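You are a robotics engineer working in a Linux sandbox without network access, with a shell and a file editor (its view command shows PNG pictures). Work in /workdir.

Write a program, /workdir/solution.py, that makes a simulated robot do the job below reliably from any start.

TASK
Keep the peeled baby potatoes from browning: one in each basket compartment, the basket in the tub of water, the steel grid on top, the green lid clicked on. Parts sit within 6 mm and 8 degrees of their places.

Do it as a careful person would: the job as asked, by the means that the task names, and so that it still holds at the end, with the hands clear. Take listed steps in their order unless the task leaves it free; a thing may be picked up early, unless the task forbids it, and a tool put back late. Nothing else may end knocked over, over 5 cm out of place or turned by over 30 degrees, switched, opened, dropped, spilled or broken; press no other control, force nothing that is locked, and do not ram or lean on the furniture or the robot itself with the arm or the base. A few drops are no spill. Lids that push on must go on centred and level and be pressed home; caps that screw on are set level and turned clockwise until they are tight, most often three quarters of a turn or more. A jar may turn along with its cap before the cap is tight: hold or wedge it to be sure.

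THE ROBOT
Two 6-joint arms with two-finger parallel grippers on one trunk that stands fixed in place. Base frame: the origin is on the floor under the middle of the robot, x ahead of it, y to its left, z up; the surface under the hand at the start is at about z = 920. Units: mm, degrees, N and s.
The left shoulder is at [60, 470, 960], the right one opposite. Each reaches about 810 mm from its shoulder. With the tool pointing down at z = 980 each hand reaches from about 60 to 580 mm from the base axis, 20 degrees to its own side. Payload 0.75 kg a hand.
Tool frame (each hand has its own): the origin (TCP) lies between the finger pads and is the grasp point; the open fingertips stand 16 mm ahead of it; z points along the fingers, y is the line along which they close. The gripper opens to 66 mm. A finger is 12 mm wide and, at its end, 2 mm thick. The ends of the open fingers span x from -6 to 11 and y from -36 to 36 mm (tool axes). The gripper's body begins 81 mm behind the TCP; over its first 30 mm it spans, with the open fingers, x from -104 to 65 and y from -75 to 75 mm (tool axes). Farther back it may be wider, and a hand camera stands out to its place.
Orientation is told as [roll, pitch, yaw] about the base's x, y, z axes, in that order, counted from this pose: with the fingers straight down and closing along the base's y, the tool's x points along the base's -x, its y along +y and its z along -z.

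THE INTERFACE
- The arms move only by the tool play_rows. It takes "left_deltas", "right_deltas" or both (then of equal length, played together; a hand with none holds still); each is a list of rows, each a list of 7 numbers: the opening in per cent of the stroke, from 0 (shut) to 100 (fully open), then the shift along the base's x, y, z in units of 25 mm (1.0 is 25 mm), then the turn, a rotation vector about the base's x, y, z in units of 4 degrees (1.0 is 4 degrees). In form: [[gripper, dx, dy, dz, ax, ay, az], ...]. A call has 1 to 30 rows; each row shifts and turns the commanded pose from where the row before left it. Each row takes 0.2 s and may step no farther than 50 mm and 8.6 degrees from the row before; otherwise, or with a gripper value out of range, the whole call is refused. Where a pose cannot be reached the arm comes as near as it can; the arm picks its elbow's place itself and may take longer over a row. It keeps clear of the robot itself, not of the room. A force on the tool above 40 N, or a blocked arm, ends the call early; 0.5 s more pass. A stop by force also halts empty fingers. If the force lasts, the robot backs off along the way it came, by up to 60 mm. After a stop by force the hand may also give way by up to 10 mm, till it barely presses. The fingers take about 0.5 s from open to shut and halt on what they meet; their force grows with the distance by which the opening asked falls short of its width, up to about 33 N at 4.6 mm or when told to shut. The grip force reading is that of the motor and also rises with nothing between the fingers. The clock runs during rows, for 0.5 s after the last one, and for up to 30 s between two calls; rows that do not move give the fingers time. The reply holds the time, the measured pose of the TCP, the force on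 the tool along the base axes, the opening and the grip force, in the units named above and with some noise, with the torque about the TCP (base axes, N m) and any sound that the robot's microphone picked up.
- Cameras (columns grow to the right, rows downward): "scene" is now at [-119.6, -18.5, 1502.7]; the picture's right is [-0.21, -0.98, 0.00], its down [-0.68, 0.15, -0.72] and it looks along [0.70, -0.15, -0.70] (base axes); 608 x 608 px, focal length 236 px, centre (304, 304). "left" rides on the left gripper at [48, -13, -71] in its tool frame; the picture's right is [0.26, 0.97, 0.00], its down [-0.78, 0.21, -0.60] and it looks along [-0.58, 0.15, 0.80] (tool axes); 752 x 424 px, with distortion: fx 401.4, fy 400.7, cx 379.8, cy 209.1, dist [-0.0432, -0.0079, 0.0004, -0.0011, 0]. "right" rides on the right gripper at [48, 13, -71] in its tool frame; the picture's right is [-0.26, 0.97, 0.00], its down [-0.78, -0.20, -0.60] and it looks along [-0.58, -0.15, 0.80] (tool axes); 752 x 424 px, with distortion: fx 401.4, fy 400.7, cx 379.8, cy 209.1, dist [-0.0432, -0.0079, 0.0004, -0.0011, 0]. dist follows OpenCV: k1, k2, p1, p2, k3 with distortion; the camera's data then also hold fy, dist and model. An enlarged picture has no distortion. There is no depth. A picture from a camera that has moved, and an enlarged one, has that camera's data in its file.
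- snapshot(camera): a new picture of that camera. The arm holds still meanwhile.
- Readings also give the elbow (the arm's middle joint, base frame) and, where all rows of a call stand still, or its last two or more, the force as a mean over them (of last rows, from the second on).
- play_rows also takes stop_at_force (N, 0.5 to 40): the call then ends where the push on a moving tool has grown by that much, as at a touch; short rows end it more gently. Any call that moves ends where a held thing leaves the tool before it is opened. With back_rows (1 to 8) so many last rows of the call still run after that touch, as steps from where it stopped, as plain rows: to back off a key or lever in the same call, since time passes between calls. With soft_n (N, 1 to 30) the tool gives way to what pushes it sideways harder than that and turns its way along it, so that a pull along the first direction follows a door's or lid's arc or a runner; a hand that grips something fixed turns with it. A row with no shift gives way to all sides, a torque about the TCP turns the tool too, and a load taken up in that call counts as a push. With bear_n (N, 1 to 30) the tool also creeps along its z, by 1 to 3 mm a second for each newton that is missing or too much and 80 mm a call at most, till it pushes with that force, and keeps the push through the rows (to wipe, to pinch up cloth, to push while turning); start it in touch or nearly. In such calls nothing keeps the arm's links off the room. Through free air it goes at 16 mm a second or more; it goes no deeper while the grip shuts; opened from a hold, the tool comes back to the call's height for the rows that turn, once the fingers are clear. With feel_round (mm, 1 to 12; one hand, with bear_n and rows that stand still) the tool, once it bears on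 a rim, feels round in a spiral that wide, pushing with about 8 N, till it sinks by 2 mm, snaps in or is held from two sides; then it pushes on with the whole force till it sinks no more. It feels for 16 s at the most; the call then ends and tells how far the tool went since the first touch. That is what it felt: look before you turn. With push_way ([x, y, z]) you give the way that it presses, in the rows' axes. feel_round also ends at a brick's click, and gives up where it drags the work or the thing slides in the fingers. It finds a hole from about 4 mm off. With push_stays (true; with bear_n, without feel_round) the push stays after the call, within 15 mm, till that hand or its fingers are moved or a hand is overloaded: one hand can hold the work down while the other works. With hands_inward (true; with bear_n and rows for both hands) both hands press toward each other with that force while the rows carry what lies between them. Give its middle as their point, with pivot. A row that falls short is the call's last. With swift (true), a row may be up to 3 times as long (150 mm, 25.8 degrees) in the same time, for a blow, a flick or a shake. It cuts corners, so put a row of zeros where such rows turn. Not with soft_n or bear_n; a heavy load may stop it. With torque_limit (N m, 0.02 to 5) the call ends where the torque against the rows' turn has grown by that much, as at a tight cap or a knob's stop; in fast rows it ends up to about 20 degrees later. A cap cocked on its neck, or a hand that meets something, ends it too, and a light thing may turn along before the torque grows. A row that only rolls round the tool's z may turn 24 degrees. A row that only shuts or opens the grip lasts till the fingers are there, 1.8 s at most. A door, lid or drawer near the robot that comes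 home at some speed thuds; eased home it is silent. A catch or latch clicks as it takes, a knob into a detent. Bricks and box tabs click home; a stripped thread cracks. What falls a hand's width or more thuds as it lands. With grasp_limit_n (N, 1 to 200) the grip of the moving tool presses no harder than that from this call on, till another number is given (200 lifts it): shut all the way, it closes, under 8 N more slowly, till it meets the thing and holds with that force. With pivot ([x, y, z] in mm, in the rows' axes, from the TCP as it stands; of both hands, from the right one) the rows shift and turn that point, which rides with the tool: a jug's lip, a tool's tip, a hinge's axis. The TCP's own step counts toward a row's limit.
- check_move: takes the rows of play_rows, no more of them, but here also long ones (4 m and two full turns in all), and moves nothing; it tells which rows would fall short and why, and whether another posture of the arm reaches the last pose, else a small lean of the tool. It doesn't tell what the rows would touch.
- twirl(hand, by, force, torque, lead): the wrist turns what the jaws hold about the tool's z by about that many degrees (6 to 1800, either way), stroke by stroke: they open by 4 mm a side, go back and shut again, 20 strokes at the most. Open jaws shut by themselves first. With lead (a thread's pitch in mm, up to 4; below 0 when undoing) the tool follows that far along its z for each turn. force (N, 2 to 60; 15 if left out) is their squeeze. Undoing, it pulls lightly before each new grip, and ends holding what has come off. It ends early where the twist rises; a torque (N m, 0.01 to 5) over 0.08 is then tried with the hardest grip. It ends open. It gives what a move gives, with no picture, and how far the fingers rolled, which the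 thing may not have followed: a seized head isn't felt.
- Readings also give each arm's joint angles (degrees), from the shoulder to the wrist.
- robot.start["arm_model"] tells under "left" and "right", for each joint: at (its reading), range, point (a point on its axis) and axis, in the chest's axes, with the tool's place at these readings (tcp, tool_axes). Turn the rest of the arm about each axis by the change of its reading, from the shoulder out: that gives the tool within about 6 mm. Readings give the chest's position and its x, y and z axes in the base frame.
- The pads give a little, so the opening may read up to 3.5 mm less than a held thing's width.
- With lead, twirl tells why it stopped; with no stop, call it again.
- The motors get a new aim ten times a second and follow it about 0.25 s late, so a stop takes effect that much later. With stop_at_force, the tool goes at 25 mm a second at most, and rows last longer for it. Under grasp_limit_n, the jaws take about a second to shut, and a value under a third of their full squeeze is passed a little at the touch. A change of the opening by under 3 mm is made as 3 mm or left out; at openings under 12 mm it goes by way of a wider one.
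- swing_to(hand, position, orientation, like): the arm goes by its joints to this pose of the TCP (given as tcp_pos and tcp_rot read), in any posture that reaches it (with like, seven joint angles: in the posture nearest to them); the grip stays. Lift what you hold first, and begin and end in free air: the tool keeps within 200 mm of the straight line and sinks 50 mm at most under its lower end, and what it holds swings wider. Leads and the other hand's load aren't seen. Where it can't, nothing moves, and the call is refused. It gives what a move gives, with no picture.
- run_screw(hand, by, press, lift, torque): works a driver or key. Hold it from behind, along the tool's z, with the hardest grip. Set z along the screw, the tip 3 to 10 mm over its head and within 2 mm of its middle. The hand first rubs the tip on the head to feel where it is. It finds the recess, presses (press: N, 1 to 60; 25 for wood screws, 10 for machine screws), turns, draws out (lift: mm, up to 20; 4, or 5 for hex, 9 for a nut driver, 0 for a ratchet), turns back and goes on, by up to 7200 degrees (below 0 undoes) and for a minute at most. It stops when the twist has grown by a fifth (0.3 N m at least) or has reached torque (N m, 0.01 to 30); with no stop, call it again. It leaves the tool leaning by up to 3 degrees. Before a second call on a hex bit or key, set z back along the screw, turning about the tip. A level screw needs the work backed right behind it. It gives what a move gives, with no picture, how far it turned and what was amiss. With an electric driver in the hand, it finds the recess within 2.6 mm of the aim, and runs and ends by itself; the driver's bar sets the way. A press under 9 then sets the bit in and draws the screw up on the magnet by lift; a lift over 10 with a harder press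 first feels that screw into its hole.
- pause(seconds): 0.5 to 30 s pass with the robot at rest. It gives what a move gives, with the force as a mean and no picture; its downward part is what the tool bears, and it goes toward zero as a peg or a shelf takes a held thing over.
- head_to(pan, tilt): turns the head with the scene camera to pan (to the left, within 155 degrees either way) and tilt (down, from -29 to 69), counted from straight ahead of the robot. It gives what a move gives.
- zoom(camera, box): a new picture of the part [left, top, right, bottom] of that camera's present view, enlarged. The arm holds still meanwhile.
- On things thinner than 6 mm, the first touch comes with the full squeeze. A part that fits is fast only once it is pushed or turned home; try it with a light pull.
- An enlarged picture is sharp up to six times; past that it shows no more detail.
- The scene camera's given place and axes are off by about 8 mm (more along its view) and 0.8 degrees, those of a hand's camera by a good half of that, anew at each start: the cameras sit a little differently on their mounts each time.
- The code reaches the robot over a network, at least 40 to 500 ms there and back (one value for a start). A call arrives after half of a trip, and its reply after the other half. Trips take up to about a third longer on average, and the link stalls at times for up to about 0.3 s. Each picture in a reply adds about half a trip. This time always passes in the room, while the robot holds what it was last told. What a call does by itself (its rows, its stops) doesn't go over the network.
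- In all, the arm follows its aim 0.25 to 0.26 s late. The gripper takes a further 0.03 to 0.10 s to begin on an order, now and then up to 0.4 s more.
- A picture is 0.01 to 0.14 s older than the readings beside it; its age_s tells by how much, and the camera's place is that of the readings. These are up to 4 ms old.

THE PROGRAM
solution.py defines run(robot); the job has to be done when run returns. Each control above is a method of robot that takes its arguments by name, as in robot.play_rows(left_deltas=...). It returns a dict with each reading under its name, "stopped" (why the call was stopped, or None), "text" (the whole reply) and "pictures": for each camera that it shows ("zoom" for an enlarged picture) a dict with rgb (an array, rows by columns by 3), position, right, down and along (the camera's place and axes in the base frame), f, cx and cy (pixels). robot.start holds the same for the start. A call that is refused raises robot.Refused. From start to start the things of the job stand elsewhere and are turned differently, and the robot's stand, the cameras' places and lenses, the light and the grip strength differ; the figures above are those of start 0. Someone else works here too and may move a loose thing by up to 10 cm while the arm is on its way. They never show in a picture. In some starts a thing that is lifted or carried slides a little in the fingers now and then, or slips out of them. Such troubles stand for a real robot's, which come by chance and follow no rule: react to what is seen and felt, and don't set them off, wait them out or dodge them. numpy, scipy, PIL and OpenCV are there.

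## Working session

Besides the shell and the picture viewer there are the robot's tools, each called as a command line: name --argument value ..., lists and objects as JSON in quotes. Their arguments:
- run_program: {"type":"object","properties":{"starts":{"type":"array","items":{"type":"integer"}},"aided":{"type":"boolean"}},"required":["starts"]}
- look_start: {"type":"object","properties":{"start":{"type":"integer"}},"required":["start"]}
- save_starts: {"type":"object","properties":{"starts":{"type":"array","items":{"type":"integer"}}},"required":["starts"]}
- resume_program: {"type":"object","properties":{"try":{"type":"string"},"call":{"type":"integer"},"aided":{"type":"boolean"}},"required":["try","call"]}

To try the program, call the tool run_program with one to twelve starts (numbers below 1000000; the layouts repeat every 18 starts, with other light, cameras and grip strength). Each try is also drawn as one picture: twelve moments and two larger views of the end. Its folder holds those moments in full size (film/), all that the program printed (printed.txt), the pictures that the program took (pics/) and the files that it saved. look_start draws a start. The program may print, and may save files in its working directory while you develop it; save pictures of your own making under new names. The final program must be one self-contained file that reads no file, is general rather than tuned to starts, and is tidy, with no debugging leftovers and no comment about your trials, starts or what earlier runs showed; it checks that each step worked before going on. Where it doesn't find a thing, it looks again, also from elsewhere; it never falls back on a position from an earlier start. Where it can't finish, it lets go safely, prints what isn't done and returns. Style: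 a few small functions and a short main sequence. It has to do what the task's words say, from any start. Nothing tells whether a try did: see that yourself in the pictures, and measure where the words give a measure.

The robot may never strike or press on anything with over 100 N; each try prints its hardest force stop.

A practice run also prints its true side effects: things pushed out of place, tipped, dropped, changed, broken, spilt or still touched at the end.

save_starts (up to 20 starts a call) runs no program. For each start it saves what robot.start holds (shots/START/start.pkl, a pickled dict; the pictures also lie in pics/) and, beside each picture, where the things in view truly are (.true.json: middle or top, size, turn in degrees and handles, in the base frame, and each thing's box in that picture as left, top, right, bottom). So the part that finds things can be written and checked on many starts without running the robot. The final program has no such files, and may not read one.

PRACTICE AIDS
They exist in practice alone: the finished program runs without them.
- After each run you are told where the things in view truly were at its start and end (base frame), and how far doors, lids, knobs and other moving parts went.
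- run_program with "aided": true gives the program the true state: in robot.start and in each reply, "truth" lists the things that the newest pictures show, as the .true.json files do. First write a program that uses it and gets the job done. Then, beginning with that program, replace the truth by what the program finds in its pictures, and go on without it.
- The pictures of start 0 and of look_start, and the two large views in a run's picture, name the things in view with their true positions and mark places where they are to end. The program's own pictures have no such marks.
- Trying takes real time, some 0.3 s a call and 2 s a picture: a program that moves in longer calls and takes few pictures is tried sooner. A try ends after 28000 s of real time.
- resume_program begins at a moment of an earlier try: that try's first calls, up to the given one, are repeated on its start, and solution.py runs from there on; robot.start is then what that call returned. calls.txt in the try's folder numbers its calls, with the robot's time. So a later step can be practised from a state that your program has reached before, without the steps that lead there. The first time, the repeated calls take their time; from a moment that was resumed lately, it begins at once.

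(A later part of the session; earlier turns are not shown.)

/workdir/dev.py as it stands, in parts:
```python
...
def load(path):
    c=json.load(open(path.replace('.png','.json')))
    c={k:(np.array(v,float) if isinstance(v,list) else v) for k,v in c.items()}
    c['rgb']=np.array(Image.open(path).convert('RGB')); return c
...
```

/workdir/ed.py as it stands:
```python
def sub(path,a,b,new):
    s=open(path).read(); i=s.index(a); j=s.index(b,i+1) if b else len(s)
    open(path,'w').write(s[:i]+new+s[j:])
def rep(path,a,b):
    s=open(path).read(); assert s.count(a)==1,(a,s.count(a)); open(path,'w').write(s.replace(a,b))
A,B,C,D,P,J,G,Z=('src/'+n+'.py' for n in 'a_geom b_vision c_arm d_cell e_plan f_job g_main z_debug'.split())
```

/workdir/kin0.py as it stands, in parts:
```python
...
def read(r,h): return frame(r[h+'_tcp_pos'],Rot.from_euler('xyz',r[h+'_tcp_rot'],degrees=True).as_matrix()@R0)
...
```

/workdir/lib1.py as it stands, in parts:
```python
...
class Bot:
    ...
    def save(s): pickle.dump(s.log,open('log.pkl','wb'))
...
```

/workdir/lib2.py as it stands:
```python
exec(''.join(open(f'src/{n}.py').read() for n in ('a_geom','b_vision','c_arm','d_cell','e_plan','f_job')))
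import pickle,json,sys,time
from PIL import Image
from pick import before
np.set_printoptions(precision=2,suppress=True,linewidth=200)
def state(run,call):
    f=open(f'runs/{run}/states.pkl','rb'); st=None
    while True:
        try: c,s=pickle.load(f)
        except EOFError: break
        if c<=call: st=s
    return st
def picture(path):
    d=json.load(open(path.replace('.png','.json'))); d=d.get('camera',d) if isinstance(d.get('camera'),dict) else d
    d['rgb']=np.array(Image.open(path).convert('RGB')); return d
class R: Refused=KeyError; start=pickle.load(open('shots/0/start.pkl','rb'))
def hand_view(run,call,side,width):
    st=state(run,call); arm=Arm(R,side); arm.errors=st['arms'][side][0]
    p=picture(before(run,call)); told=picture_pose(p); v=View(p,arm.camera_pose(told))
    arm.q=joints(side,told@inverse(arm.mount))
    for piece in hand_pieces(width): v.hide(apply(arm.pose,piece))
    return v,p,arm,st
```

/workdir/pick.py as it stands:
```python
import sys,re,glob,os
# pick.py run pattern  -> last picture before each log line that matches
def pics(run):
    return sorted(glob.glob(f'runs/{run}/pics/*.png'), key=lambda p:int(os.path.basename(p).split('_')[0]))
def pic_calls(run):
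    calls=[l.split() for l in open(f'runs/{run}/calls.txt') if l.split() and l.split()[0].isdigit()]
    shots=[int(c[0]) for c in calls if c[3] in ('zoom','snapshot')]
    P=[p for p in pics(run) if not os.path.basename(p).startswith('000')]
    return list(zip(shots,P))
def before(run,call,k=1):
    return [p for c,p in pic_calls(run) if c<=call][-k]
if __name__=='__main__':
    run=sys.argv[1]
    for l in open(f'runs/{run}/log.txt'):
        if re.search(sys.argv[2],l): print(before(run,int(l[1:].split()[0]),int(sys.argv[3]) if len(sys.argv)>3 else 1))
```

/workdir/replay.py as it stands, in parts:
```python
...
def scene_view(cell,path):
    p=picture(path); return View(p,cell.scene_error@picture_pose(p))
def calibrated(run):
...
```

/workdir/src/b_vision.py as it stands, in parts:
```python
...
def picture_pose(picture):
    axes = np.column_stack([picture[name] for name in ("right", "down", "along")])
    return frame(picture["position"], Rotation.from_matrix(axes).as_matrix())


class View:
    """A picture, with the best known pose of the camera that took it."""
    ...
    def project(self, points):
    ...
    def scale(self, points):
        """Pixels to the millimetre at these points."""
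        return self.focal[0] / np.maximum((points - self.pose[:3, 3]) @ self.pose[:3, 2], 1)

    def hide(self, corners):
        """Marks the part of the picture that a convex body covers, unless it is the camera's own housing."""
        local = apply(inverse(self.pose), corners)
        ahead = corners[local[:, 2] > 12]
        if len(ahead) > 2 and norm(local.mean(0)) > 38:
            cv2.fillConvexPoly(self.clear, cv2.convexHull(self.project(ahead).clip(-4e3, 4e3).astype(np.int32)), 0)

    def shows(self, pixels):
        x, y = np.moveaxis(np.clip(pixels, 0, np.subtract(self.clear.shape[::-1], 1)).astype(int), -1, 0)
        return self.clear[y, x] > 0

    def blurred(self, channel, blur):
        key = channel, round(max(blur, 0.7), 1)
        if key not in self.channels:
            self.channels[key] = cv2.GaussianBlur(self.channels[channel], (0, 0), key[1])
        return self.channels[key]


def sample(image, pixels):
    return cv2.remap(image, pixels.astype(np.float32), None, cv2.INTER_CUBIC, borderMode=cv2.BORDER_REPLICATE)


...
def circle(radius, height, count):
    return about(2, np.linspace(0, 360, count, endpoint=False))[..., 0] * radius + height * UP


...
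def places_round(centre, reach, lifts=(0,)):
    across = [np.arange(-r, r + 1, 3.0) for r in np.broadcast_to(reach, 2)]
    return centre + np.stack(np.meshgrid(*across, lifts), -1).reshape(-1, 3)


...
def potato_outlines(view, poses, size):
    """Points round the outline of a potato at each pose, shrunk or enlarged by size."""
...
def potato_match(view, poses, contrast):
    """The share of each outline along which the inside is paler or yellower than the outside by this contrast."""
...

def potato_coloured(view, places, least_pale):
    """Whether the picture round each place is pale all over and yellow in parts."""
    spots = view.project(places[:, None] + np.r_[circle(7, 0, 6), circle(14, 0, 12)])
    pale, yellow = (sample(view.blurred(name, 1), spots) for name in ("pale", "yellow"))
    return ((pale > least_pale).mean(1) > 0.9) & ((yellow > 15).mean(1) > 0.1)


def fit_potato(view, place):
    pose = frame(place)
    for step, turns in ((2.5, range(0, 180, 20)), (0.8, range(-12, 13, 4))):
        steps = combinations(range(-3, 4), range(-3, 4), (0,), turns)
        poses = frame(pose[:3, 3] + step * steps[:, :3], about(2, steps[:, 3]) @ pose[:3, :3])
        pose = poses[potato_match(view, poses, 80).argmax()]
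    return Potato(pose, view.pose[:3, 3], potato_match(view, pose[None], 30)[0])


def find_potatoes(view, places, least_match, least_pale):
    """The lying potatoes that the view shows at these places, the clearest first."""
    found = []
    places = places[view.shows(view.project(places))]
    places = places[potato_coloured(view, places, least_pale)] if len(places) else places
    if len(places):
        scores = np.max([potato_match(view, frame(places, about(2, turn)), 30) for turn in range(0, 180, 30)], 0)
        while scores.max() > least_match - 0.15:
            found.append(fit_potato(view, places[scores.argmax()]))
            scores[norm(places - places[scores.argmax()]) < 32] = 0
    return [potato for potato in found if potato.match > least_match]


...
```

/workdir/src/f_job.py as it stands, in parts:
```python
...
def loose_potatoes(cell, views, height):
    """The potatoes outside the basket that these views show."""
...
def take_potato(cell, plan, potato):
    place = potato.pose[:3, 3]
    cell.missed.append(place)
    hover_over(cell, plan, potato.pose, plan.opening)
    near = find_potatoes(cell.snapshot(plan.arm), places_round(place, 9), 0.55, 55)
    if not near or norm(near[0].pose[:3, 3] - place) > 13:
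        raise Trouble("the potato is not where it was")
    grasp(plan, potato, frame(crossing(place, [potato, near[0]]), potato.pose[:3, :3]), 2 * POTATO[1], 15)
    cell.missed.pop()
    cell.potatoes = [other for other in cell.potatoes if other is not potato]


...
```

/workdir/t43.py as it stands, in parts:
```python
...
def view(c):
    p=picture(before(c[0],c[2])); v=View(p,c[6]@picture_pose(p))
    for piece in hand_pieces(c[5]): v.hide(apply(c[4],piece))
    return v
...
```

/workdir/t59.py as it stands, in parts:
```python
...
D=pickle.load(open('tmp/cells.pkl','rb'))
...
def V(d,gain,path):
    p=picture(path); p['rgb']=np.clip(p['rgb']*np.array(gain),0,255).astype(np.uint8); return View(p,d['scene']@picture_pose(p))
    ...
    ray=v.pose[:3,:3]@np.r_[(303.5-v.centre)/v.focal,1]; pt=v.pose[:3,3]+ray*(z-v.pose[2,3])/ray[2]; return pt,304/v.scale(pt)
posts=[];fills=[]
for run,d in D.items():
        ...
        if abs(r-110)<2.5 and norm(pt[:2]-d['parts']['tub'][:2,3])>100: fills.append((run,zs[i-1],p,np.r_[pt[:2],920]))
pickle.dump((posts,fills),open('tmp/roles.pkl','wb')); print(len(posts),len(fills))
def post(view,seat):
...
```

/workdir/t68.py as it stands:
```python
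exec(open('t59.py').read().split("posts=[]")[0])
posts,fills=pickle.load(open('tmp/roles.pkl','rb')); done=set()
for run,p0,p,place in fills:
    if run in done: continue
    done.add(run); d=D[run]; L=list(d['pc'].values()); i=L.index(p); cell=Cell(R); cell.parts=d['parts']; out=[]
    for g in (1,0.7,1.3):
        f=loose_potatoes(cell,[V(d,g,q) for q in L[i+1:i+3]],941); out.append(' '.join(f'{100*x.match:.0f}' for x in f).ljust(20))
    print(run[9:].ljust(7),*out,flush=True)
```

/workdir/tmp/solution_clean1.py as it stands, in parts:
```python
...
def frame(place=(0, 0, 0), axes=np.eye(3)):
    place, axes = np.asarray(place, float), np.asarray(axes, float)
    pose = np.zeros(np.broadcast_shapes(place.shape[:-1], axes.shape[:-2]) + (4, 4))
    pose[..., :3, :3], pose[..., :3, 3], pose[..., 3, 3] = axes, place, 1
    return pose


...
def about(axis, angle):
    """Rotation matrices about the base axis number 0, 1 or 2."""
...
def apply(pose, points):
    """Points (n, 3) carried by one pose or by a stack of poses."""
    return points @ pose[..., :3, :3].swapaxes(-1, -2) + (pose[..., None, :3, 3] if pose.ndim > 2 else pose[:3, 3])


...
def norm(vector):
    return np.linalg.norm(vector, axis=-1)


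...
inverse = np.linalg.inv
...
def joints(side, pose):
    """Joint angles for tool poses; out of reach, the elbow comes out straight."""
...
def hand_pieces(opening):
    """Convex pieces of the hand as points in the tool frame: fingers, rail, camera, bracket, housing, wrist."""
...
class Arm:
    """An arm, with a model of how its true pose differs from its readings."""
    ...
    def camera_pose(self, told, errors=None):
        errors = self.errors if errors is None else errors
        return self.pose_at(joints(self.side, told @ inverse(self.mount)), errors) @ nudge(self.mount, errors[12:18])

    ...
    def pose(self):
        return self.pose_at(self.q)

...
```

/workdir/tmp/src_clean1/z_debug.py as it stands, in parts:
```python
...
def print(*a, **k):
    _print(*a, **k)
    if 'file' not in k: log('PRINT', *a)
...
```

run_program --starts '[75021,4009,203]'

```text
start 75021: the program ran to its end; ended at 851 s after 559 calls; force stops 0; side effects: none; picture: runs/021_start75021/film.png
truly, at the start (base frame, mm): soaking basket middle [455.0, 215.0, 963.0], turned -90.0 degrees; baby potato middle [343.0, 264.0, 945.0], turned 0.0 degrees; baby potato middle [321.0, 168.0, 945.0], turned 7.0 degrees; baby potato middle [277.0, 82.0, 940.0], turned -138.0 degrees; baby potato middle [345.0, -12.0, 945.0], turned -107.0 degrees; steel sinker grid middle [455.0, 42.0, 934.0], turned -90.0 degrees; soaking tub lid middle [395.0, -396.0, 938.0], turned 92.0 degrees; glass soaking tub middle [395.0, -140.0, 970.0], turned -90.0 degrees; narrow prep board middle [322.0, 130.0, 924.0], turned -90.0 degrees; measuring jug middle [630.0, 0.0, 992.0], turned -90.0 degrees; sponge middle [620.0, 220.0, 936.0]
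truly, at the end (base frame, mm): steel sinker grid middle [398.0, -139.0, 990.0], turned -87.0 degrees; soaking tub lid middle [395.0, -140.0, 1031.0], turned 92.0 degrees; cloth drawer middle [459.0, -400.0, 781.0], slid to 0.0 (shut 0.0, open 350.0); glass soaking tub middle [395.0, -140.0, 970.0], turned -90.0 degrees; narrow prep board middle [322.0, 130.0, 924.0], turned -90.0 degrees
truly, parts that move: cloth drawer slides from 0 (shut) to 350 (open) mm: 0 at the start, 0 to 0 on the way, 0 at the end
Starting the step anew: the potato is not where it was.
Starting the step anew: the right hand closed to 3 mm, not on 38 mm.
Done: the potatoes are under water, under the grid and the lid.

start 4009: the program ran to its end; ended at 624 s after 436 calls; force stops 0; side effects: none; picture: runs/021_start4009/film.png
truly, at the start (base frame, mm): soaking basket middle [503.0, 267.0, 963.0], turned -92.0 degrees; baby potato middle [357.0, 310.0, 945.0], turned -5.0 degrees; baby potato middle [358.0, 236.0, 945.0], turned 8.0 degrees; baby potato middle [360.0, 160.0, 945.0], turned -179.0 degrees; baby potato middle [360.0, 88.0, 945.0], turned -11.0 degrees; steel sinker grid middle [510.0, 97.0, 934.0], turned -87.0 degrees; soaking tub lid middle [460.0, -424.0, 938.0], turned -41.0 degrees; glass soaking tub middle [445.0, -90.0, 970.0], turned -90.0 degrees; narrow prep board middle [359.0, 198.0, 924.0], turned -89.0 degrees
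truly, at the end (base frame, mm): steel sinker grid middle [447.0, -88.0, 990.0], turned -86.0 degrees; soaking tub lid middle [445.0, -90.0, 1031.0], turned -41.0 degrees; narrow prep board middle [359.0, 198.0, 924.0], turned -89.0 degrees
truly, parts that move: cloth drawer slides from 0 (shut) to 350 (open) mm: 0 at the start, 0 to 0 on the way, 0 at the end
Done: the potatoes are under water, under the grid and the lid.

start 203: the program ran to its end; ended at 550 s after 390 calls; force stops 0; side effects: none; picture: runs/021_start203/film.png
truly, at the start (base frame, mm): soaking basket middle [507.0, 364.0, 963.0], turned -96.0 degrees; baby potato middle [362.0, 247.0, 945.0], turned 0.0 degrees; baby potato middle [349.0, 353.0, 945.0], turned -29.0 degrees; baby potato middle [332.0, 27.0, 936.0], turned -88.0 degrees; baby potato middle [358.0, 140.0, 945.0], turned -19.0 degrees; steel sinker grid middle [513.0, 181.0, 934.0], turned 91.0 degrees; soaking tub lid middle [431.0, -234.0, 938.0], turned 139.0 degrees; narrow prep board middle [361.0, 268.0, 924.0], turned -91.0 degrees; glass soaking tub middle [445.0, 10.0, 970.0], turned -90.0 degrees; measuring jug middle [680.0, 150.0, 992.0], turned -90.0 degrees; sponge middle [670.0, 370.0, 936.0]
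truly, at the end (base frame, mm): steel sinker grid middle [446.0, 11.0, 990.0], turned 91.0 degrees; soaking tub lid middle [445.0, 10.0, 1031.0], turned 139.0 degrees; narrow prep board middle [361.0, 268.0, 924.0], turned -91.0 degrees
truly, parts that move: cloth drawer slides from 0 (shut) to 350 (open) mm: 0 at the start, 0 to 0 on the way, 0 at the end
Done: the potatoes are under water, under the grid and the lid.
```

```bash
cd /workdir && ls runs/021_start75021/pics/*.png | xargs -n1 basename | tr '\n' ' '; grep -n "snapshot" runs/021_start75021/calls.txt | tail -14
```

```text
000_left.png 000_right.png 000_scene.png 007_zoom.png 008_zoom.png 009_zoom.png 010_zoom.png 011_zoom.png 012_zoom.png 016_left.png 019_left.png 022_left.png 024_left.png 027_left.png 029_left.png 033_zoom.png 034_zoom.png 037_right.png 039_right.png 042_right.png 046_right.png 049_right.png 055_right.png 059_zoom.png 060_zoom.png 061_zoom.png 062_zoom.png 063_zoom.png 064_zoom.png 065_zoom.png 066_zoom.png 070_left.png 084_zoom.png 107_zoom.png 108_zoom.png 109_zoom.png 110_zoom.png 115_left.png 128_zoom.png 149_zoom.png 150_zoom.png 151_zoom.png 152_zoom.png 156_left.png 172_zoom.png 190_zoom.png 191_zoom.png 192_zoom.png 193_zoom.png 195_right.png 196_zoom.png 200_right.png 211_zoom.png 212_zoom.png 213_zoom.png 214_zoom.png 216_right.png 217_zoom.png 220_right.png 241_zoom.png 242_zoom.png 243_zoom.png 244_zoom.png 247_right.png 250_left.png 254_right.png 257_left.png 262_right.png 265_right.png 269_left.png 282_zoom.png 302_zoom.png 303_zoom.png 304_zoom.png 305_zoom.png 306_zoom.png 307_zoom.png 308_zoom.png 309_zoom.png 312_left.png 346_zoom.png 370_zoom.png 371_zoom.png 372_zoom.png 373_zoom.png 374_zoom.png 376_right.png 396_zoom.png 405_zoom.png 429_zoom.png 430_zoom.png 431_zoom.png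 432_zoom.png 433_zoom.png 434_zoom.png 436_left.png 461_zoom.png 470_zoom.png 484_zoom.png 485_zoom.png 486_zoom.png 489_right.png 509_zoom.png 510_zoom.png 537_zoom.png 538_zoom.png 539_zoom.png 540_zoom.png 542_right.png 567_zoom.png 573_zoom.png 588_zoom.png 609_zoom.png 184:184 318.1 s snapshot
187:187 327.8 s snapshot
212:212 365.3 s snapshot
215:215 378.8 s snapshot
218:218 392.1 s snapshot
221:221 405.7 s snapshot
225:225 421.9 s snapshot
227:227 427.6 s snapshot
231:231 442.2 s snapshot
272:272 491.0 s snapshot
333:333 567.5 s snapshot
391:391 637.1 s snapshot
442:442 700.5 s snapshot
494:494 763.2 s snapshot
```

View /workdir/runs/021_start75021/film.png

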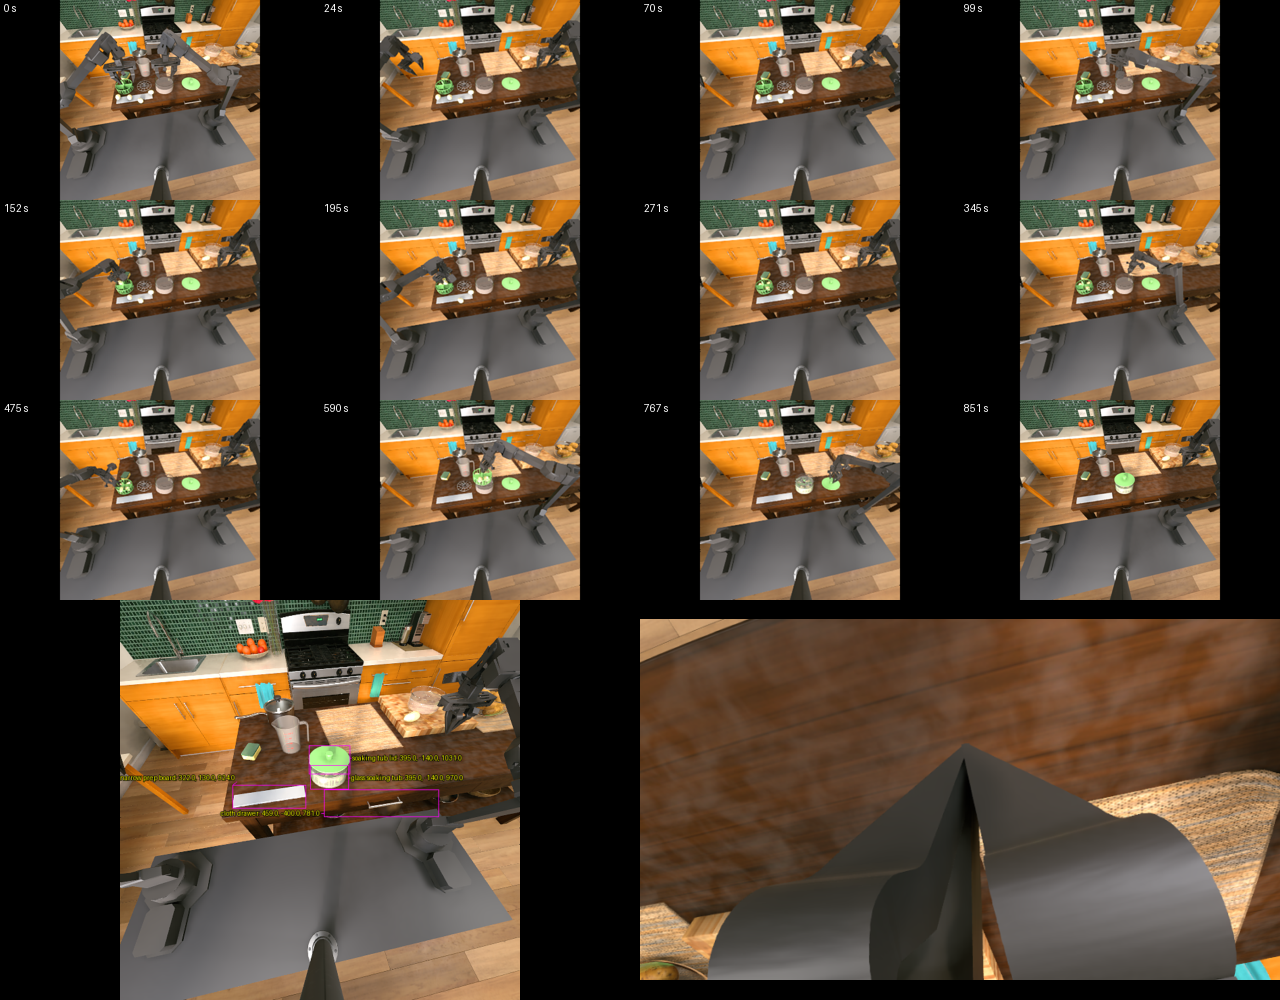

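```bash
cd /workdir && python3 -c "
from PIL import Image,ImageDraw
M=Image.new('RGB',(1290,900)); d='runs/021_start75021/pics/'
for k,p in enumerate(['192_zoom','193_zoom']): M.paste(Image.open(d+p+'.png').resize((420,420)),(430*k,0))
for k,p in enumerate(['195_right','200_right','216_right','220_right','265_right','269_left']):
    im=Image.open(d+p+'.png').resize((425,240)); ImageDraw.Draw(im).text((3,3),p,fill='yellow'); M.paste(im,(430*(k%3),420+240*(k//3)))
M.save('tmp/m.png')"
```

```text
(no output)
```

View /workdir/tmp/m.png

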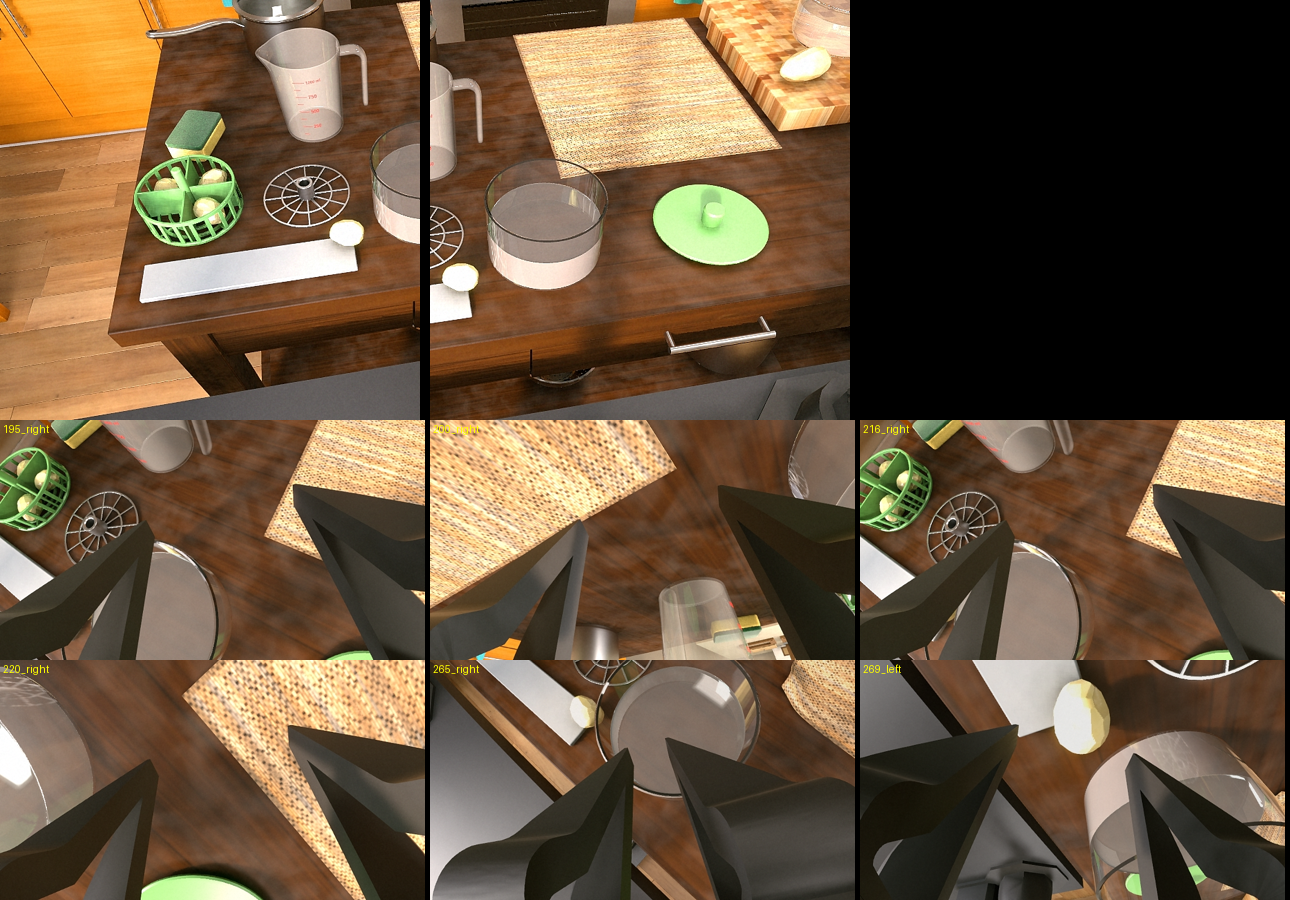

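```bash
cd /workdir && cat > t71.py <<'E'
from replay import *
from PIL import ImageDraw
run='021_start75021'; cell,pc=calibrated(run); d=f'runs/{run}/pics/'
pickle.dump((cell.parts,cell.scene_error,{s:a.errors for s,a in cell.arms.items()}),open('tmp/c75021.pkl','wb'))
def hv(n,side,w=66):
    arm=cell.arms[side]; p=picture(f'{d}{n}_{side}.png'); told=picture_pose(p); v=View(p,arm.camera_pose(told)); arm.q=joints(side,told@inverse(arm.mount))
    for piece in hand_pieces(w): v.hide(apply(arm.pose,piece))
    return v
def stats(v,place):
    spots = v.project(place[None,None] + np.r_[circle(7, 0, 6), circle(14, 0, 12)])
    return [sample(v.blurred(n,1),spots).round().astype(int)[0].tolist() for n in ('pale','yellow')]
for n in (192,193):
    v=scene_view(cell,f'{d}{n}_zoom.png'); pl=places_round(np.array([345,-12,941.]),15)
    sc=np.max([potato_match(v, frame(pl, about(2, t)), 30) for t in range(0, 180, 30)], 0); f=fit_potato(v,pl[sc.argmax()])
    print(n,f.pose[:3,3],f.match,potato_coloured(v,f.pose[None,:3,3],100),stats(v,f.pose[:3,3]))
for n in (195,216):
    v=hv(n,'right')
    for f in loose_potatoes(cell,[v],937): print(n,f.pose[:3,3],f.match,v.project(f.pose[:3,3]),stats(v,f.pose[:3,3]))
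M=Image.new('RGB',(1216,724))
for k,n in enumerate(('008_zoom','244_zoom')): M.paste(Image.open(d+n+'.png').crop((0,0,608,300)),(608*k,0))
M.paste(Image.open(d+'265_right.png'),(0,300)); M.save('tmp/m.png')
E
python3 t71.py
```

```text
left [ 0.2   0.06  0.56 -0.62  1.3  -2.45 -0.   -0.01 -0.21 -0.27 -0.   -0.25  4.18 -0.87 -1.24  0.13 -0.54 -0.09 -4.77  7.41] 26
right [-0.43 -0.06  0.19  2.13  0.73  1.18  0.    0.03  0.01 -0.63  0.13  0.04  5.93 -2.64 -1.55 -0.7  -0.14  0.08 -3.17  3.25] 47
192 [338.2  -6.8 941. ] 0.9940147399902344 [False] [[254, 254, 254, 252, 254, 253, 253, 253, 253, 254, 254, 253, 254, 253, 253, 255, 254, 254], [-1, 0, 0, 0, 0, -1, 0, -1, -1, 0, 0, -1, 0, 0, -1, 0, 0, 0]]
193 [339.   -6.8 941. ] 0.9945392608642578 [False] [[254, 255, 254, 254, 255, 255, 254, 254, 255, 254, 255, 254, 254, 254, 254, 254, 253, 254], [0, 0, 0, -1, 1, 0, -1, 0, 0, 0, 0, 0, 0, 0, -1, 0, 0, 0]]
216 [ 556.79 -220.7   937.  ] 0.8373587573016131 [509.08 192.61] [[224, 237, 218, 186, 197, 235, 169, 221, 250, 210, 204, 165, 186, 215, 208, 202, 180, 232], [53, 41, 67, 64, 60, 40, 46, 63, 58, 45, 69, 32, 47, 46, 69, 42, 48, 66]]
```

View /workdir/tmp/m.png

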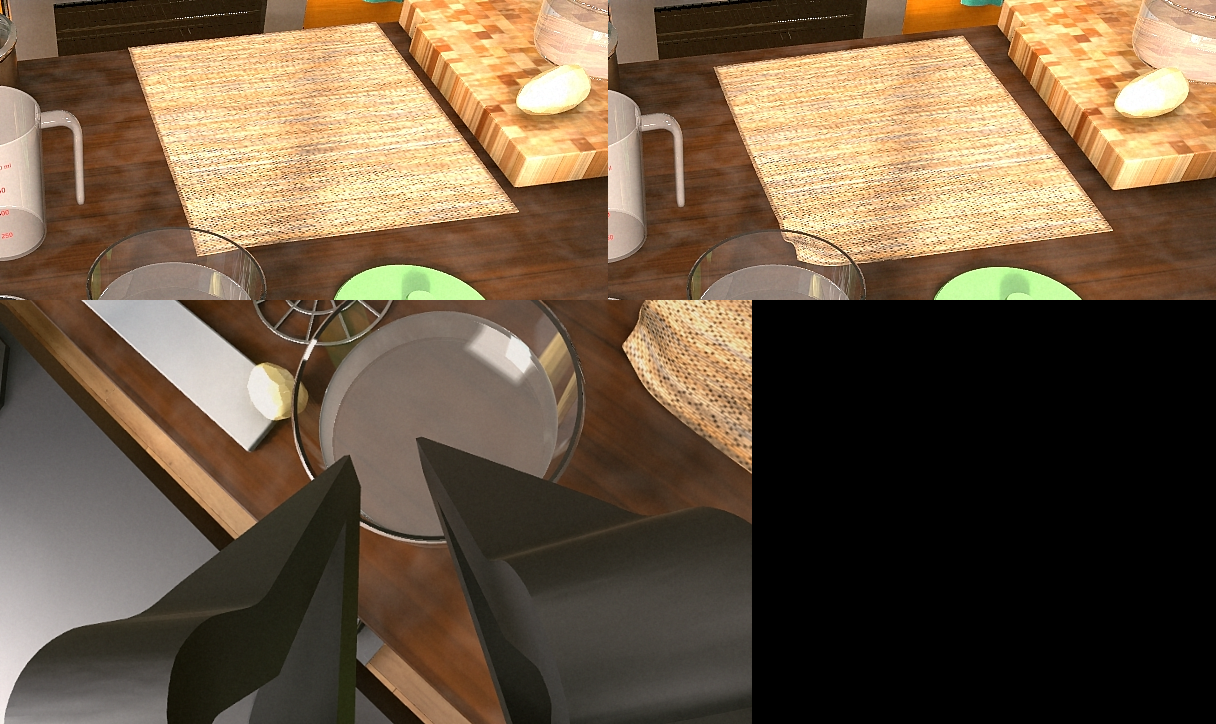

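```bash
cd /workdir && ls runs/021_start75021 && cat > t72.py <<'E'
# potato candidates, with relaxed tests, in scene tiles and hand pictures
exec(open('t59.py').read().split("posts=[]")[0])
import lib2,sys
posts,fills=pickle.load(open('tmp/roles.pkl','rb'))
def relaxed(view,places,least_pale):
    spots = view.project(places[:, None] + np.r_[circle(7, 0, 6), circle(14, 0, 12)])
    return (sample(view.blurred('pale', 1), spots)>least_pale).mean(1)>0.9
lib2.potato_coloured=relaxed
def cands(v,rgb,parts,height,tag):
    places = places_round(np.array([parts["tub"][0,3] + 35, -60, height]), (205, 570))
    for name in ("basket", "tub"): places = places[norm((places - parts[name][:3,3])[:, :2]) > 88]
    out=[]
    for f in lib2.find_potatoes(v,places,0.72,100):
        s=v.scale(f.pose[:3,3]); x,y=v.project(f.pose[:3,3]); M=np.array([[1.2/s,0,48-1.2/s*x],[0,1.2/s,48-1.2/s*y]])
        out.append(dict(tag=tag,pose=f.pose,match=f.match,scale=s,crop=cv2.warpAffine(rgb,M,(96,96),flags=cv2.INTER_AREA),vpose=v.pose,
                        seen=v.shows(v.project(potato_outlines(v,f.pose[None],1.14))).mean()))
    return out
out=[]; half=int(sys.argv[1])
for n,(run,d) in enumerate(D.items()):
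    if n%2!=half: continue
    L=list(d['pc'].values()); mine=[f for f in fills if f[0]==run]
    for _,p0,p,place in (mine[0],mine[2]):
        i=L.index(p)
        for q in L[i+1:i+3]: out+=cands(V(d,1,q),picture(q)['rgb'],d['parts'],941,q)
    for q in [q for q in L if 'zoom' not in q][:12]:
        side=q[:-4].split('_')[-1]; arm=Arm(R,side); p=picture(q); told=picture_pose(p); v=View(p,told); arm.q=joints(side,told@inverse(arm.mount))
        for piece in hand_pieces(66): v.hide(apply(arm.pose,piece))
        out+=cands(v,p['rgb'],d['parts'],937,q)
    print(run,len(out),flush=True)
pickle.dump(out,open(f'tmp/cands{half}.pkl','wb'))
E
(OMP_NUM_THREADS=1 timeout 560 python3 t72.py 0 > tmp/o0.txt 2>&1 &) ; OMP_NUM_THREADS=1 timeout 560 python3 t72.py 1 | tail -3; sleep 5; tail -2 tmp/o0.txt
```

```text
calls.txt
film
film.png
pics
printed.txt
solution.py
020_start53016 292
020_start75021 317
020_start97032 339
020_start64019 364
020_start86026 384
```

```bash
cd /workdir && cat > t73.py <<'E'
from replay import *
from PIL import ImageDraw
C=pickle.load(open('tmp/cands0.pkl','rb'))+pickle.load(open('tmp/cands1.pkl','rb'))
m=np.array([c['match'] for c in C]); print(len(C),np.histogram(m,[.72,.78,.82,.86,.9,.93,.96,1.01])[0])
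idx=[i for i in np.argsort(-m) if m[i]<0.96][:208]
M=Image.new('RGB',(16*80,13*80))
for k,i in enumerate(idx):
    im=Image.fromarray(C[i]['crop']).resize((80,80)); ImageDraw.Draw(im).text((1,0),f"{k} {100*m[i]:.0f}{'z' if 'zoom' in C[i]['tag'] else 'h'}",fill='cyan'); M.paste(im,(k%16*80,k//16*80))
M.save('tmp/m.png'); pickle.dump(idx,open('tmp/idx.pkl','wb'))
E
python3 t73.py
```

```text
723 [106  26  34  37  28  44 448]
```

View /workdir/tmp/m.png

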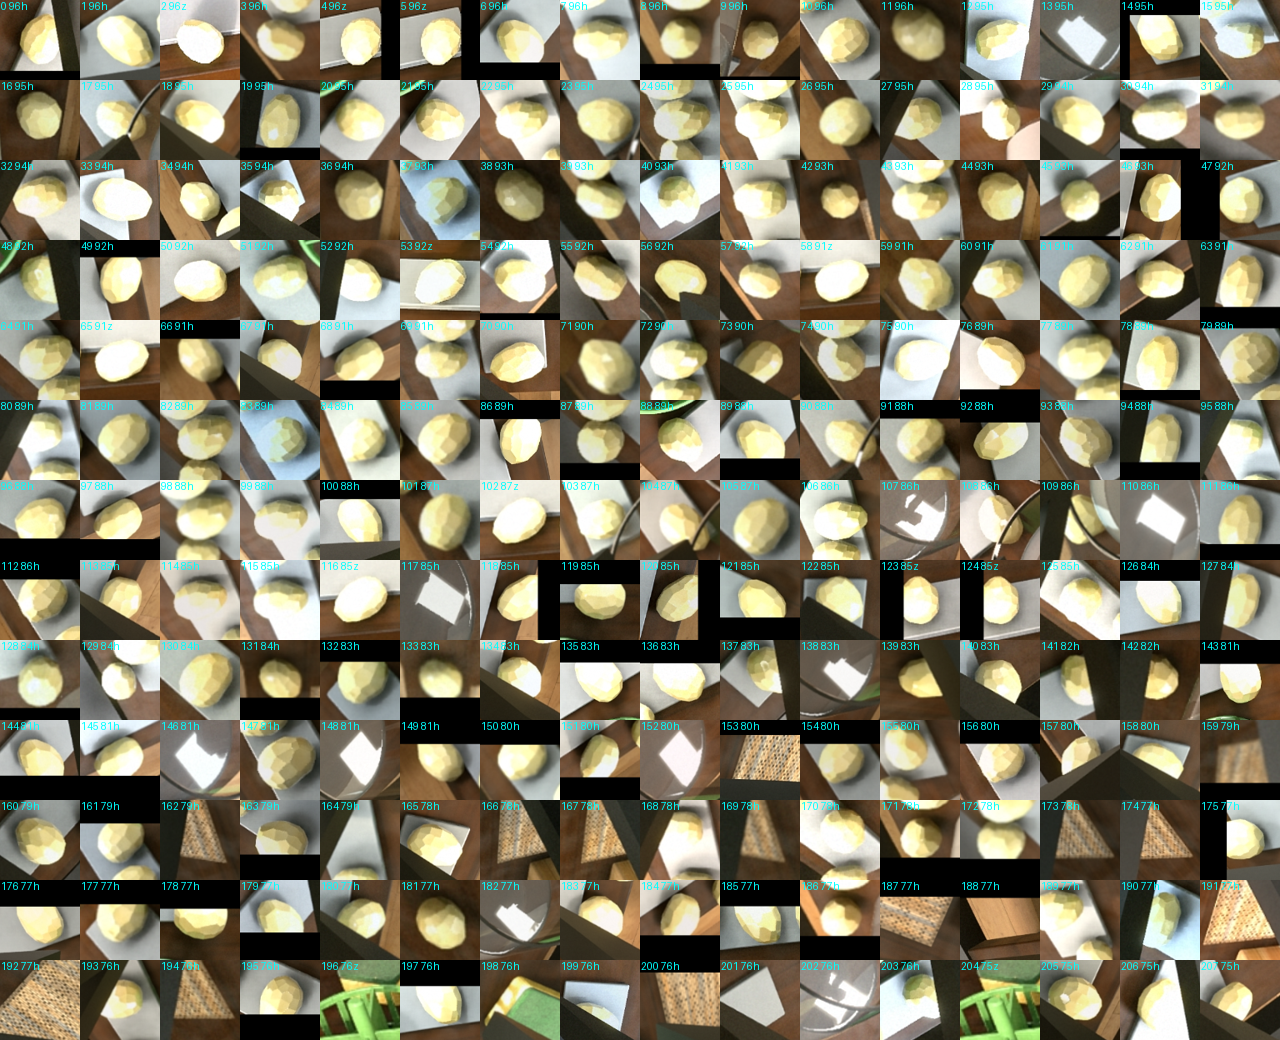

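```bash
cd /workdir && cat > t74.py <<'E'
from replay import *
import lib2
C=pickle.load(open('tmp/cands0.pkl','rb'))+pickle.load(open('tmp/cands1.pkl','rb')); idx=pickle.load(open('tmp/idx.pkl','rb'))
for c in C: c['kind']='true' if c['match']>0.8 else '?'
for kind,ks in dict(glint=(13,107,110,117,138,146,148,152,182,202),mat=(153,159,162,166,167,169,173,174,187,191,192,194,200),other=(164,188,196,198,199,201,204)).items():
    for k in ks: C[idx[k]]['kind']=kind
C=[c for c in C if c['kind']!='?']
for c in C:
    if c['kind']=='true' and 'zoom' in c['tag']: c['kind']='scene'
# close-ups
D=pickle.load(open('tmp/cells.pkl','rb'))
old=lib2.potato_coloured
def hv(q,errors=None):
    side=q[:-4].split('_')[-1]; arm=Arm(R,side); p=picture(q); told=picture_pose(p); arm.q=joints(side,told@inverse(arm.mount))
    if errors: arm.errors=errors[side]
    v=View(p,arm.camera_pose(told))
    for piece in hand_pieces(62): v.hide(apply(arm.pose,piece))
    return v,arm
for run,d in D.items():
    for q in [q for q in d['pc'].values() if 'zoom' not in q][12:17]:
        v,arm=hv(q); place=apply(arm.pose,np.array([0,0,73.]))
        if place[2]>962: continue
        f=find_potatoes(v,places_round(place,21),0.55,55)
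        if f: C.append(dict(tag=q,pose=f[0].pose,match=f[0].match,vpose=v.pose,kind='close'))
err=pickle.load(open('tmp/c75021.pkl','rb'))[2]; d='runs/021_start75021/pics/'
for q,place,kind in ((d+'216_right.png',[556.8,-220.7,937],'mat'),(d+'220_right.png',[556.8,-220.7,937],'matclose'),(d+'269_left.png',[345,-12,942],'close')):
    v,arm=hv(q,err); f=find_potatoes(v,places_round(np.array(place),9),0.5,55); C.append(dict(tag=q,pose=f[0].pose,match=f[0].match,vpose=v.pose,kind=kind)); print(q,f[0].match)
pickle.dump(C,open('tmp/labelled.pkl','wb'))
E
python3 t74.py; cat > t75.py <<'E'
from replay import *
C=pickle.load(open('tmp/labelled.pkl','rb')); rows={}; last=None
for c in sorted(C,key=lambda c:c['tag']):
    if c['tag']!=last: p=picture(c['tag']); v=View(p,c['vpose']); last=c['tag']; r,g,b=np.moveaxis(p['rgb'].astype(np.float32),2,0); v.channels['orange']=(r-g)/np.maximum(r,30)*100
    place=c['pose'][None,:3,3]; s=v.scale(place[0]); spots=v.project(place[:,None]+np.r_[circle(7,0,6),circle(14,0,12)])
    S=lambda n,b:sample(v.blurred(n,b),spots)[0]
    pale=S('pale',1)
    rows.setdefault(c['kind'],[]).append([c['match'],np.median(abs(S('pale',.7)-S('pale',2*s))),np.median(abs(S('steel',.7)-S('steel',1.5*s)))*2,np.median(abs(S('pale',.7)-S('pale',1.2*s))),np.median(S('orange',1)),(S('yellow',1)>15).mean(),np.median(pale)])
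print('match grain2 grainblue grain1.2 orange yellowshare pale')
for k,r in rows.items(): print(k,len(r)); print(np.percentile(r,[0,5,50,95,100],0))
E
python3 t75.py
```

```text
runs/021_start75021/pics/216_right.png 0.7595614680537471
runs/021_start75021/pics/220_right.png 0.7085040807723999
runs/021_start75021/pics/269_left.png 0.9816179275512695
match grain2 grainblue grain1.2 orange yellowshare pale
true 367
[[  0.8    0.22   0.18   0.13 -11.68   0.   161.45]
 [  0.84   0.41   1.     0.21  -1.59   0.46 194.95]
 [  0.97   1.4    2.03   0.58   1.28   0.89 240.04]
 [  1.     3.83   4.17   1.73   8.35   1.   254.46]
 [  1.     9.98   6.62   2.78  11.15   1.   254.74]]
glint 10
[[  0.76   0.28   0.17   0.13  -3.97   0.   193.43]
 [  0.76   0.31   0.25   0.14  -2.86   0.   211.6 ]
 [  0.82   0.96   0.56   0.48   0.11   0.   248.22]
 [  0.91   3.78   1.82   1.24   2.48   0.   253.89]
 [  0.95   4.15   2.2    1.46   3.11   0.   254.68]]
scene 227
[[  0.85   0.22   0.13   0.09  -3.66   0.   221.3 ]
 [  0.97   0.28   0.39   0.14  -2.54   0.13 225.  ]
 [  1.     0.55   1.48   0.3    0.07   0.78 248.09]
 [  1.     1.28   2.5    0.57   1.49   1.   254.5 ]
 [  1.     2.8    3.33   1.19   6.05   1.   254.66]]
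close 147
[[  0.81   0.31   0.69   0.26  -4.21   0.11 138.48]
 [  0.9    0.42   1.34   0.31  -0.67   0.41 192.69]
 [  0.99   1.83   2.75   0.97   1.23   0.94 241.56]
 [  1.     4.65   5.31   2.63   9.15   1.   254.47]
 [  1.     7.65   6.03   4.05  15.69   1.   254.66]]
mat 14
[[  0.76   1.29   0.86   0.49  11.74   1.   128.73]
 [  0.76   1.95   1.54   1.11  13.69   1.   133.18]
 [  0.78   9.08   5.93   4.48  16.17   1.   156.63]
 [  0.8   12.71  10.08   9.16  20.45   1.   214.11]
 [  0.8   12.81  11.88  10.85  21.19   1.   218.91]]
other 7
[[  0.75   0.62   0.52   0.24 -34.73   0.   144.04]
 [  0.76   0.64   0.56   0.31 -34.34   0.   144.72]
 [  0.76   2.76   2.12   1.53  -9.21   0.89 168.08]
 [  0.78  10.1    5.65   4.07  16.37   1.   208.23]
 [  0.79  10.72   5.74   4.34  23.39   1.   208.8 ]]
matclose 1
[[  0.71  10.39   7.54   7.63  18.22   1.   189.82]
 [  0.71  10.39   7.54   7.63  18.22   1.   189.82]
 [  0.71  10.39   7.54   7.63  18.22   1.   189.82]
 [  0.71  10.39   7.54   7.63  18.22   1.   189.82]
 [  0.71  10.39   7.54   7.63  18.22   1.   189.82]]
```

```bash
cd /workdir && cat > t76.py <<'E'
from replay import *
C=pickle.load(open('tmp/labelled.pkl','rb')); rows={}; last=None
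parts,scene,_=pickle.load(open('tmp/c75021.pkl','rb'))
for n in (192,193):
    q=f'runs/021_start75021/pics/{n}_zoom.png'; p=picture(q); v=View(p,scene@picture_pose(p)); f=fit_potato(v,np.array([338.5,-6.8,941]))
    C.append(dict(tag=q,pose=f.pose,match=f.match,vpose=v.pose,kind='white'))
for c in sorted(C,key=lambda c:c['tag']):
    if c['tag']!=last: p=picture(c['tag']); v=View(p,c['vpose']); last=c['tag']
    spots=v.project(potato_outlines(v,c['pose'][None],0.85)); y=sample(v.blurred('yellow',.7),spots)[0]; pale=sample(v.blurred('pale',.7),spots)[0]
    rows.setdefault(c['kind'],[]).append([c['match'],np.percentile(y,90),np.percentile(y,75),np.percentile(y*(pale>130),90)])
for k,r in rows.items():
    r=np.array(r); print(k,len(r)); print(np.percentile(r,[0,1,5,50,95,100],0).T)
E
python3 t76.py
```

```text
true 367
[[ 0.8   0.81  0.84  0.97  1.    1.  ]
 [12.72 49.7  57.85 71.22 82.16 91.03]
 [10.08 43.32 50.7  64.46 76.1  84.  ]
 [12.56 49.7  57.64 71.22 82.16 91.03]]
glint 10
[[ 0.76  0.76  0.76  0.82  0.91  0.95]
 [ 1.25  1.73  3.62 11.23 14.08 14.24]
 [-4.84 -4.54 -3.35  6.56 11.92 12.29]
 [ 0.    0.    0.    6.63 10.34 11.47]]
scene 227
[[ 0.85  0.86  0.97  1.    1.    1.  ]
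 [28.64 35.13 59.95 71.69 80.79 83.87]
 [17.24 19.47 45.55 67.99 76.42 79.92]
 [28.64 35.13 59.95 71.69 80.79 83.87]]
close 147
[[ 0.81  0.86  0.9   0.99  1.    1.  ]
 [42.28 53.53 59.8  73.83 83.69 93.46]
 [33.98 49.7  52.69 69.11 80.39 89.15]
 [42.28 52.65 59.65 73.83 83.69 93.46]]
mat 14
[[ 0.76  0.76  0.76  0.78  0.8   0.8 ]
 [35.56 36.01 37.78 49.17 63.04 69.12]
 [31.02 31.53 33.58 44.52 58.04 64.01]
 [31.08 32.08 36.07 48.91 63.04 69.12]]
other 7
[[  0.75   0.75   0.76   0.76   0.78   0.79]
 [  6.92   7.13   7.96  56.12 107.53 107.78]
 [  6.1    6.26   6.91  54.1   95.28  96.43]
 [  6.92   7.13   7.96  56.12 107.53 107.78]]
white 2
[[ 0.99  0.99  0.99  0.99  1.    1.  ]
 [34.05 34.05 34.08 34.32 34.56 34.59]
 [22.09 22.1  22.13 22.49 22.86 22.9 ]
 [34.05 34.05 34.08 34.32 34.56 34.59]]
matclose 1
[[ 0.71  0.71  0.71  0.71  0.71  0.71]
 [61.19 61.19 61.19 61.19 61.19 61.19]
 [53.68 53.68 53.68 53.68 53.68 53.68]
 [61.19 61.19 61.19 61.19 61.19 61.19]]
```

```bash
cd /workdir && cat > e5.py <<'E'
from ed import *
sub(B,'def potato_coloured','def fit_potato','''def pale_all_over(view, places, least_pale):
    spots = view.project(places[:, None] + np.r_[circle(7, 0, 6), circle(14, 0, 12)])
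    return (sample(view.blurred("pale", 1), spots) > least_pale).mean(1) > 0.9


def potato_skin(view, pose):
    """Whether the picture there is smooth, and yellow at least near the outline, which glare does not wash out."""
    edge, inside = (view.project(potato_outlines(view, pose[None], size)) for size in (0.85, 0.5))
    fine, coarse = (sample(view.blurred("pale", blur), inside) for blur in (0, 1.2 * view.scale(pose[:3, 3])))
    return np.median(abs(fine - coarse)) < 5.5 and np.percentile(sample(view.blurred("yellow", 0), edge), 90) > 20


''')
rep(B,'places[potato_coloured(view, places, least_pale)]','places[pale_all_over(view, places, least_pale)]')
rep(B,'if potato.match > least_match]','if potato.match > least_match and potato_skin(view, potato.pose)]')
rep(J,'places_round(place, 9), 0.55, 55)','places_round(place, 9), 0.6, 55)')
E
python3 e5.py; cat > t77.py <<'E'
from replay import *
C=pickle.load(open('tmp/labelled.pkl','rb')); rows={}; last=None
for c in sorted(C,key=lambda c:c['tag']):
    if c['tag']!=last: p=picture(c['tag']); v=View(p,c['vpose']); last=c['tag']
    pose=c['pose']; inside=v.project(potato_outlines(v,pose[None],.5))
    fine, coarse = (sample(v.blurred("pale", blur), inside) for blur in (0, 1.2 * v.scale(pose[:3, 3])))
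    rows.setdefault(c['kind'],[]).append([c['match'],np.median(abs(fine-coarse)),potato_skin(v,pose)])
for k,r in rows.items():
    r=np.array(r); print(k,len(r),'pass',int(r[:,2].sum()),'best match passing',r[r[:,2]>0,0].max(initial=0),'grain',np.percentile(r[:,1],[0,5,50,95,99,100]))
print(np.array(rows['mat']))
E
python3 t77.py; time python3 t68.py
```

```text
true 367 pass 366 best match passing 0.9999571906195747 grain [0.1  0.21 0.61 1.52 2.25 4.06]
glint 10 pass 0 best match passing 0.0 grain [0.22 0.26 0.48 1.67 2.17 2.3 ]
scene 227 pass 227 best match passing 0.9999906420707703 grain [0.1  0.14 0.29 0.58 0.98 1.32]
close 147 pass 147 best match passing 0.9997971057891846 grain [0.2  0.28 0.82 1.98 3.2  3.78]
mat 14 pass 9 best match passing 0.7947954248498987 grain [ 0.49  1.28  4.67  9.82 13.28 14.14]
other 7 pass 5 best match passing 0.7681568287037037 grain [0.37 0.42 1.47 2.94 3.1  3.14]
matclose 1 pass 0 best match passing 0.0 grain [13.06 13.06 13.06 13.06 13.06 13.06]
[[ 0.8  14.14  0.  ]
 [ 0.79  0.49  1.  ]
 [ 0.78  1.71  1.  ]
 [ 0.77  5.65  0.  ]
 [ 0.78  4.25  1.  ]
 [ 0.76  1.7   1.  ]
 [ 0.78  5.63  0.  ]
 [ 0.77  7.49  0.  ]
 [ 0.76  5.08  1.  ]
 [ 0.78  1.99  1.  ]
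 [ 0.77  2.99  1.  ]
 [ 0.77  5.17  1.  ]
 [ 0.79  3.01  1.  ]
 [ 0.76  7.37  0.  ]]
198     100 100 100 100      99 99 99 99          99 99 97 97         
199     100 100 100          100 99 99            100 100 100         
200     100 100 100 100      99 99 99 98          100 99 99 98        
201     100 100 100 100      100 100 99 99        100 100 100 99      
202     100 100 100 100      100 99 99 99         100 98 98 89        
203     100 99 98 97         100 96 95 91         100 88 83           
204     100 100 100 99       99 98 98 97          100 100 100 98      
205     100 100 100 99       99 99 98 97          99 98 98 96         
209     100 100 100 100      100 99 99 98         100 100 90          
210     98 98 91 87          95 95 88             87                  
213     100 100 100 100      100 100 99 99        100 100 100 99      
215     100 99 99            98 98 97             100 99 99           
10020   100 100 100 99       99 99 98 95          99 98 95 86         
1016    100 100 100 100      99 98 98 98          99 96 94            
11019   100 100 100 100      99 99 99 98          100 99 99 97        
12023   100 100 97           98 98 93             99 98               
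2007    100 100 100 98       100 99 98 95         99 97 97            
3016    100 100 100 99       99 99 98 97          100 100 100 93      
4009    98 97 97 96          94 93 93 91          95 93 93 91         
5018    100 100 100 100      100 99 99 99         100 99 99 99        
6010    100 100 99 97        98 98 98 94          99 98 98 90         
7024    100 100 100 100      100 99 99 99         100 98 96 88        
8011    100 100 100          100 99 99            100 97 95           
9017    100 100 100          99 99 98             100 100 91          
108001  100 100 100          100 99 98            100 98 86           
119012  100 100 100 100      100 100 99 99        100 100 100 100     
130027  100 100 100 99       99 99 98 98          99 99 99 99         
141035  100 100 100 92       100 99 99 85         100 99 99           
20012   100 100 100 100      100 99 99 99         100 100 100 99      
31001   100 100 100 99       100 98 98 98         100 97 97 97        
42012   100 100 100 100      99 99 99 99          100 100 100 100     
53016   100 100 100 100      100 99 99 99         100 100 100 99      
64019   100 100 100 99       100 99 99 97         100 100 98 88       
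75021   100 100 99 97        99 98 97 94          96 93 90 85 82      
86026   100 100 100 100      100 99 99 99         100 98 98 96        
97032   100 100 100 99       98 98 98 97          96 94 92 82         
real	0m49.526s
user	0m47.191s
sys	0m6.370s
```

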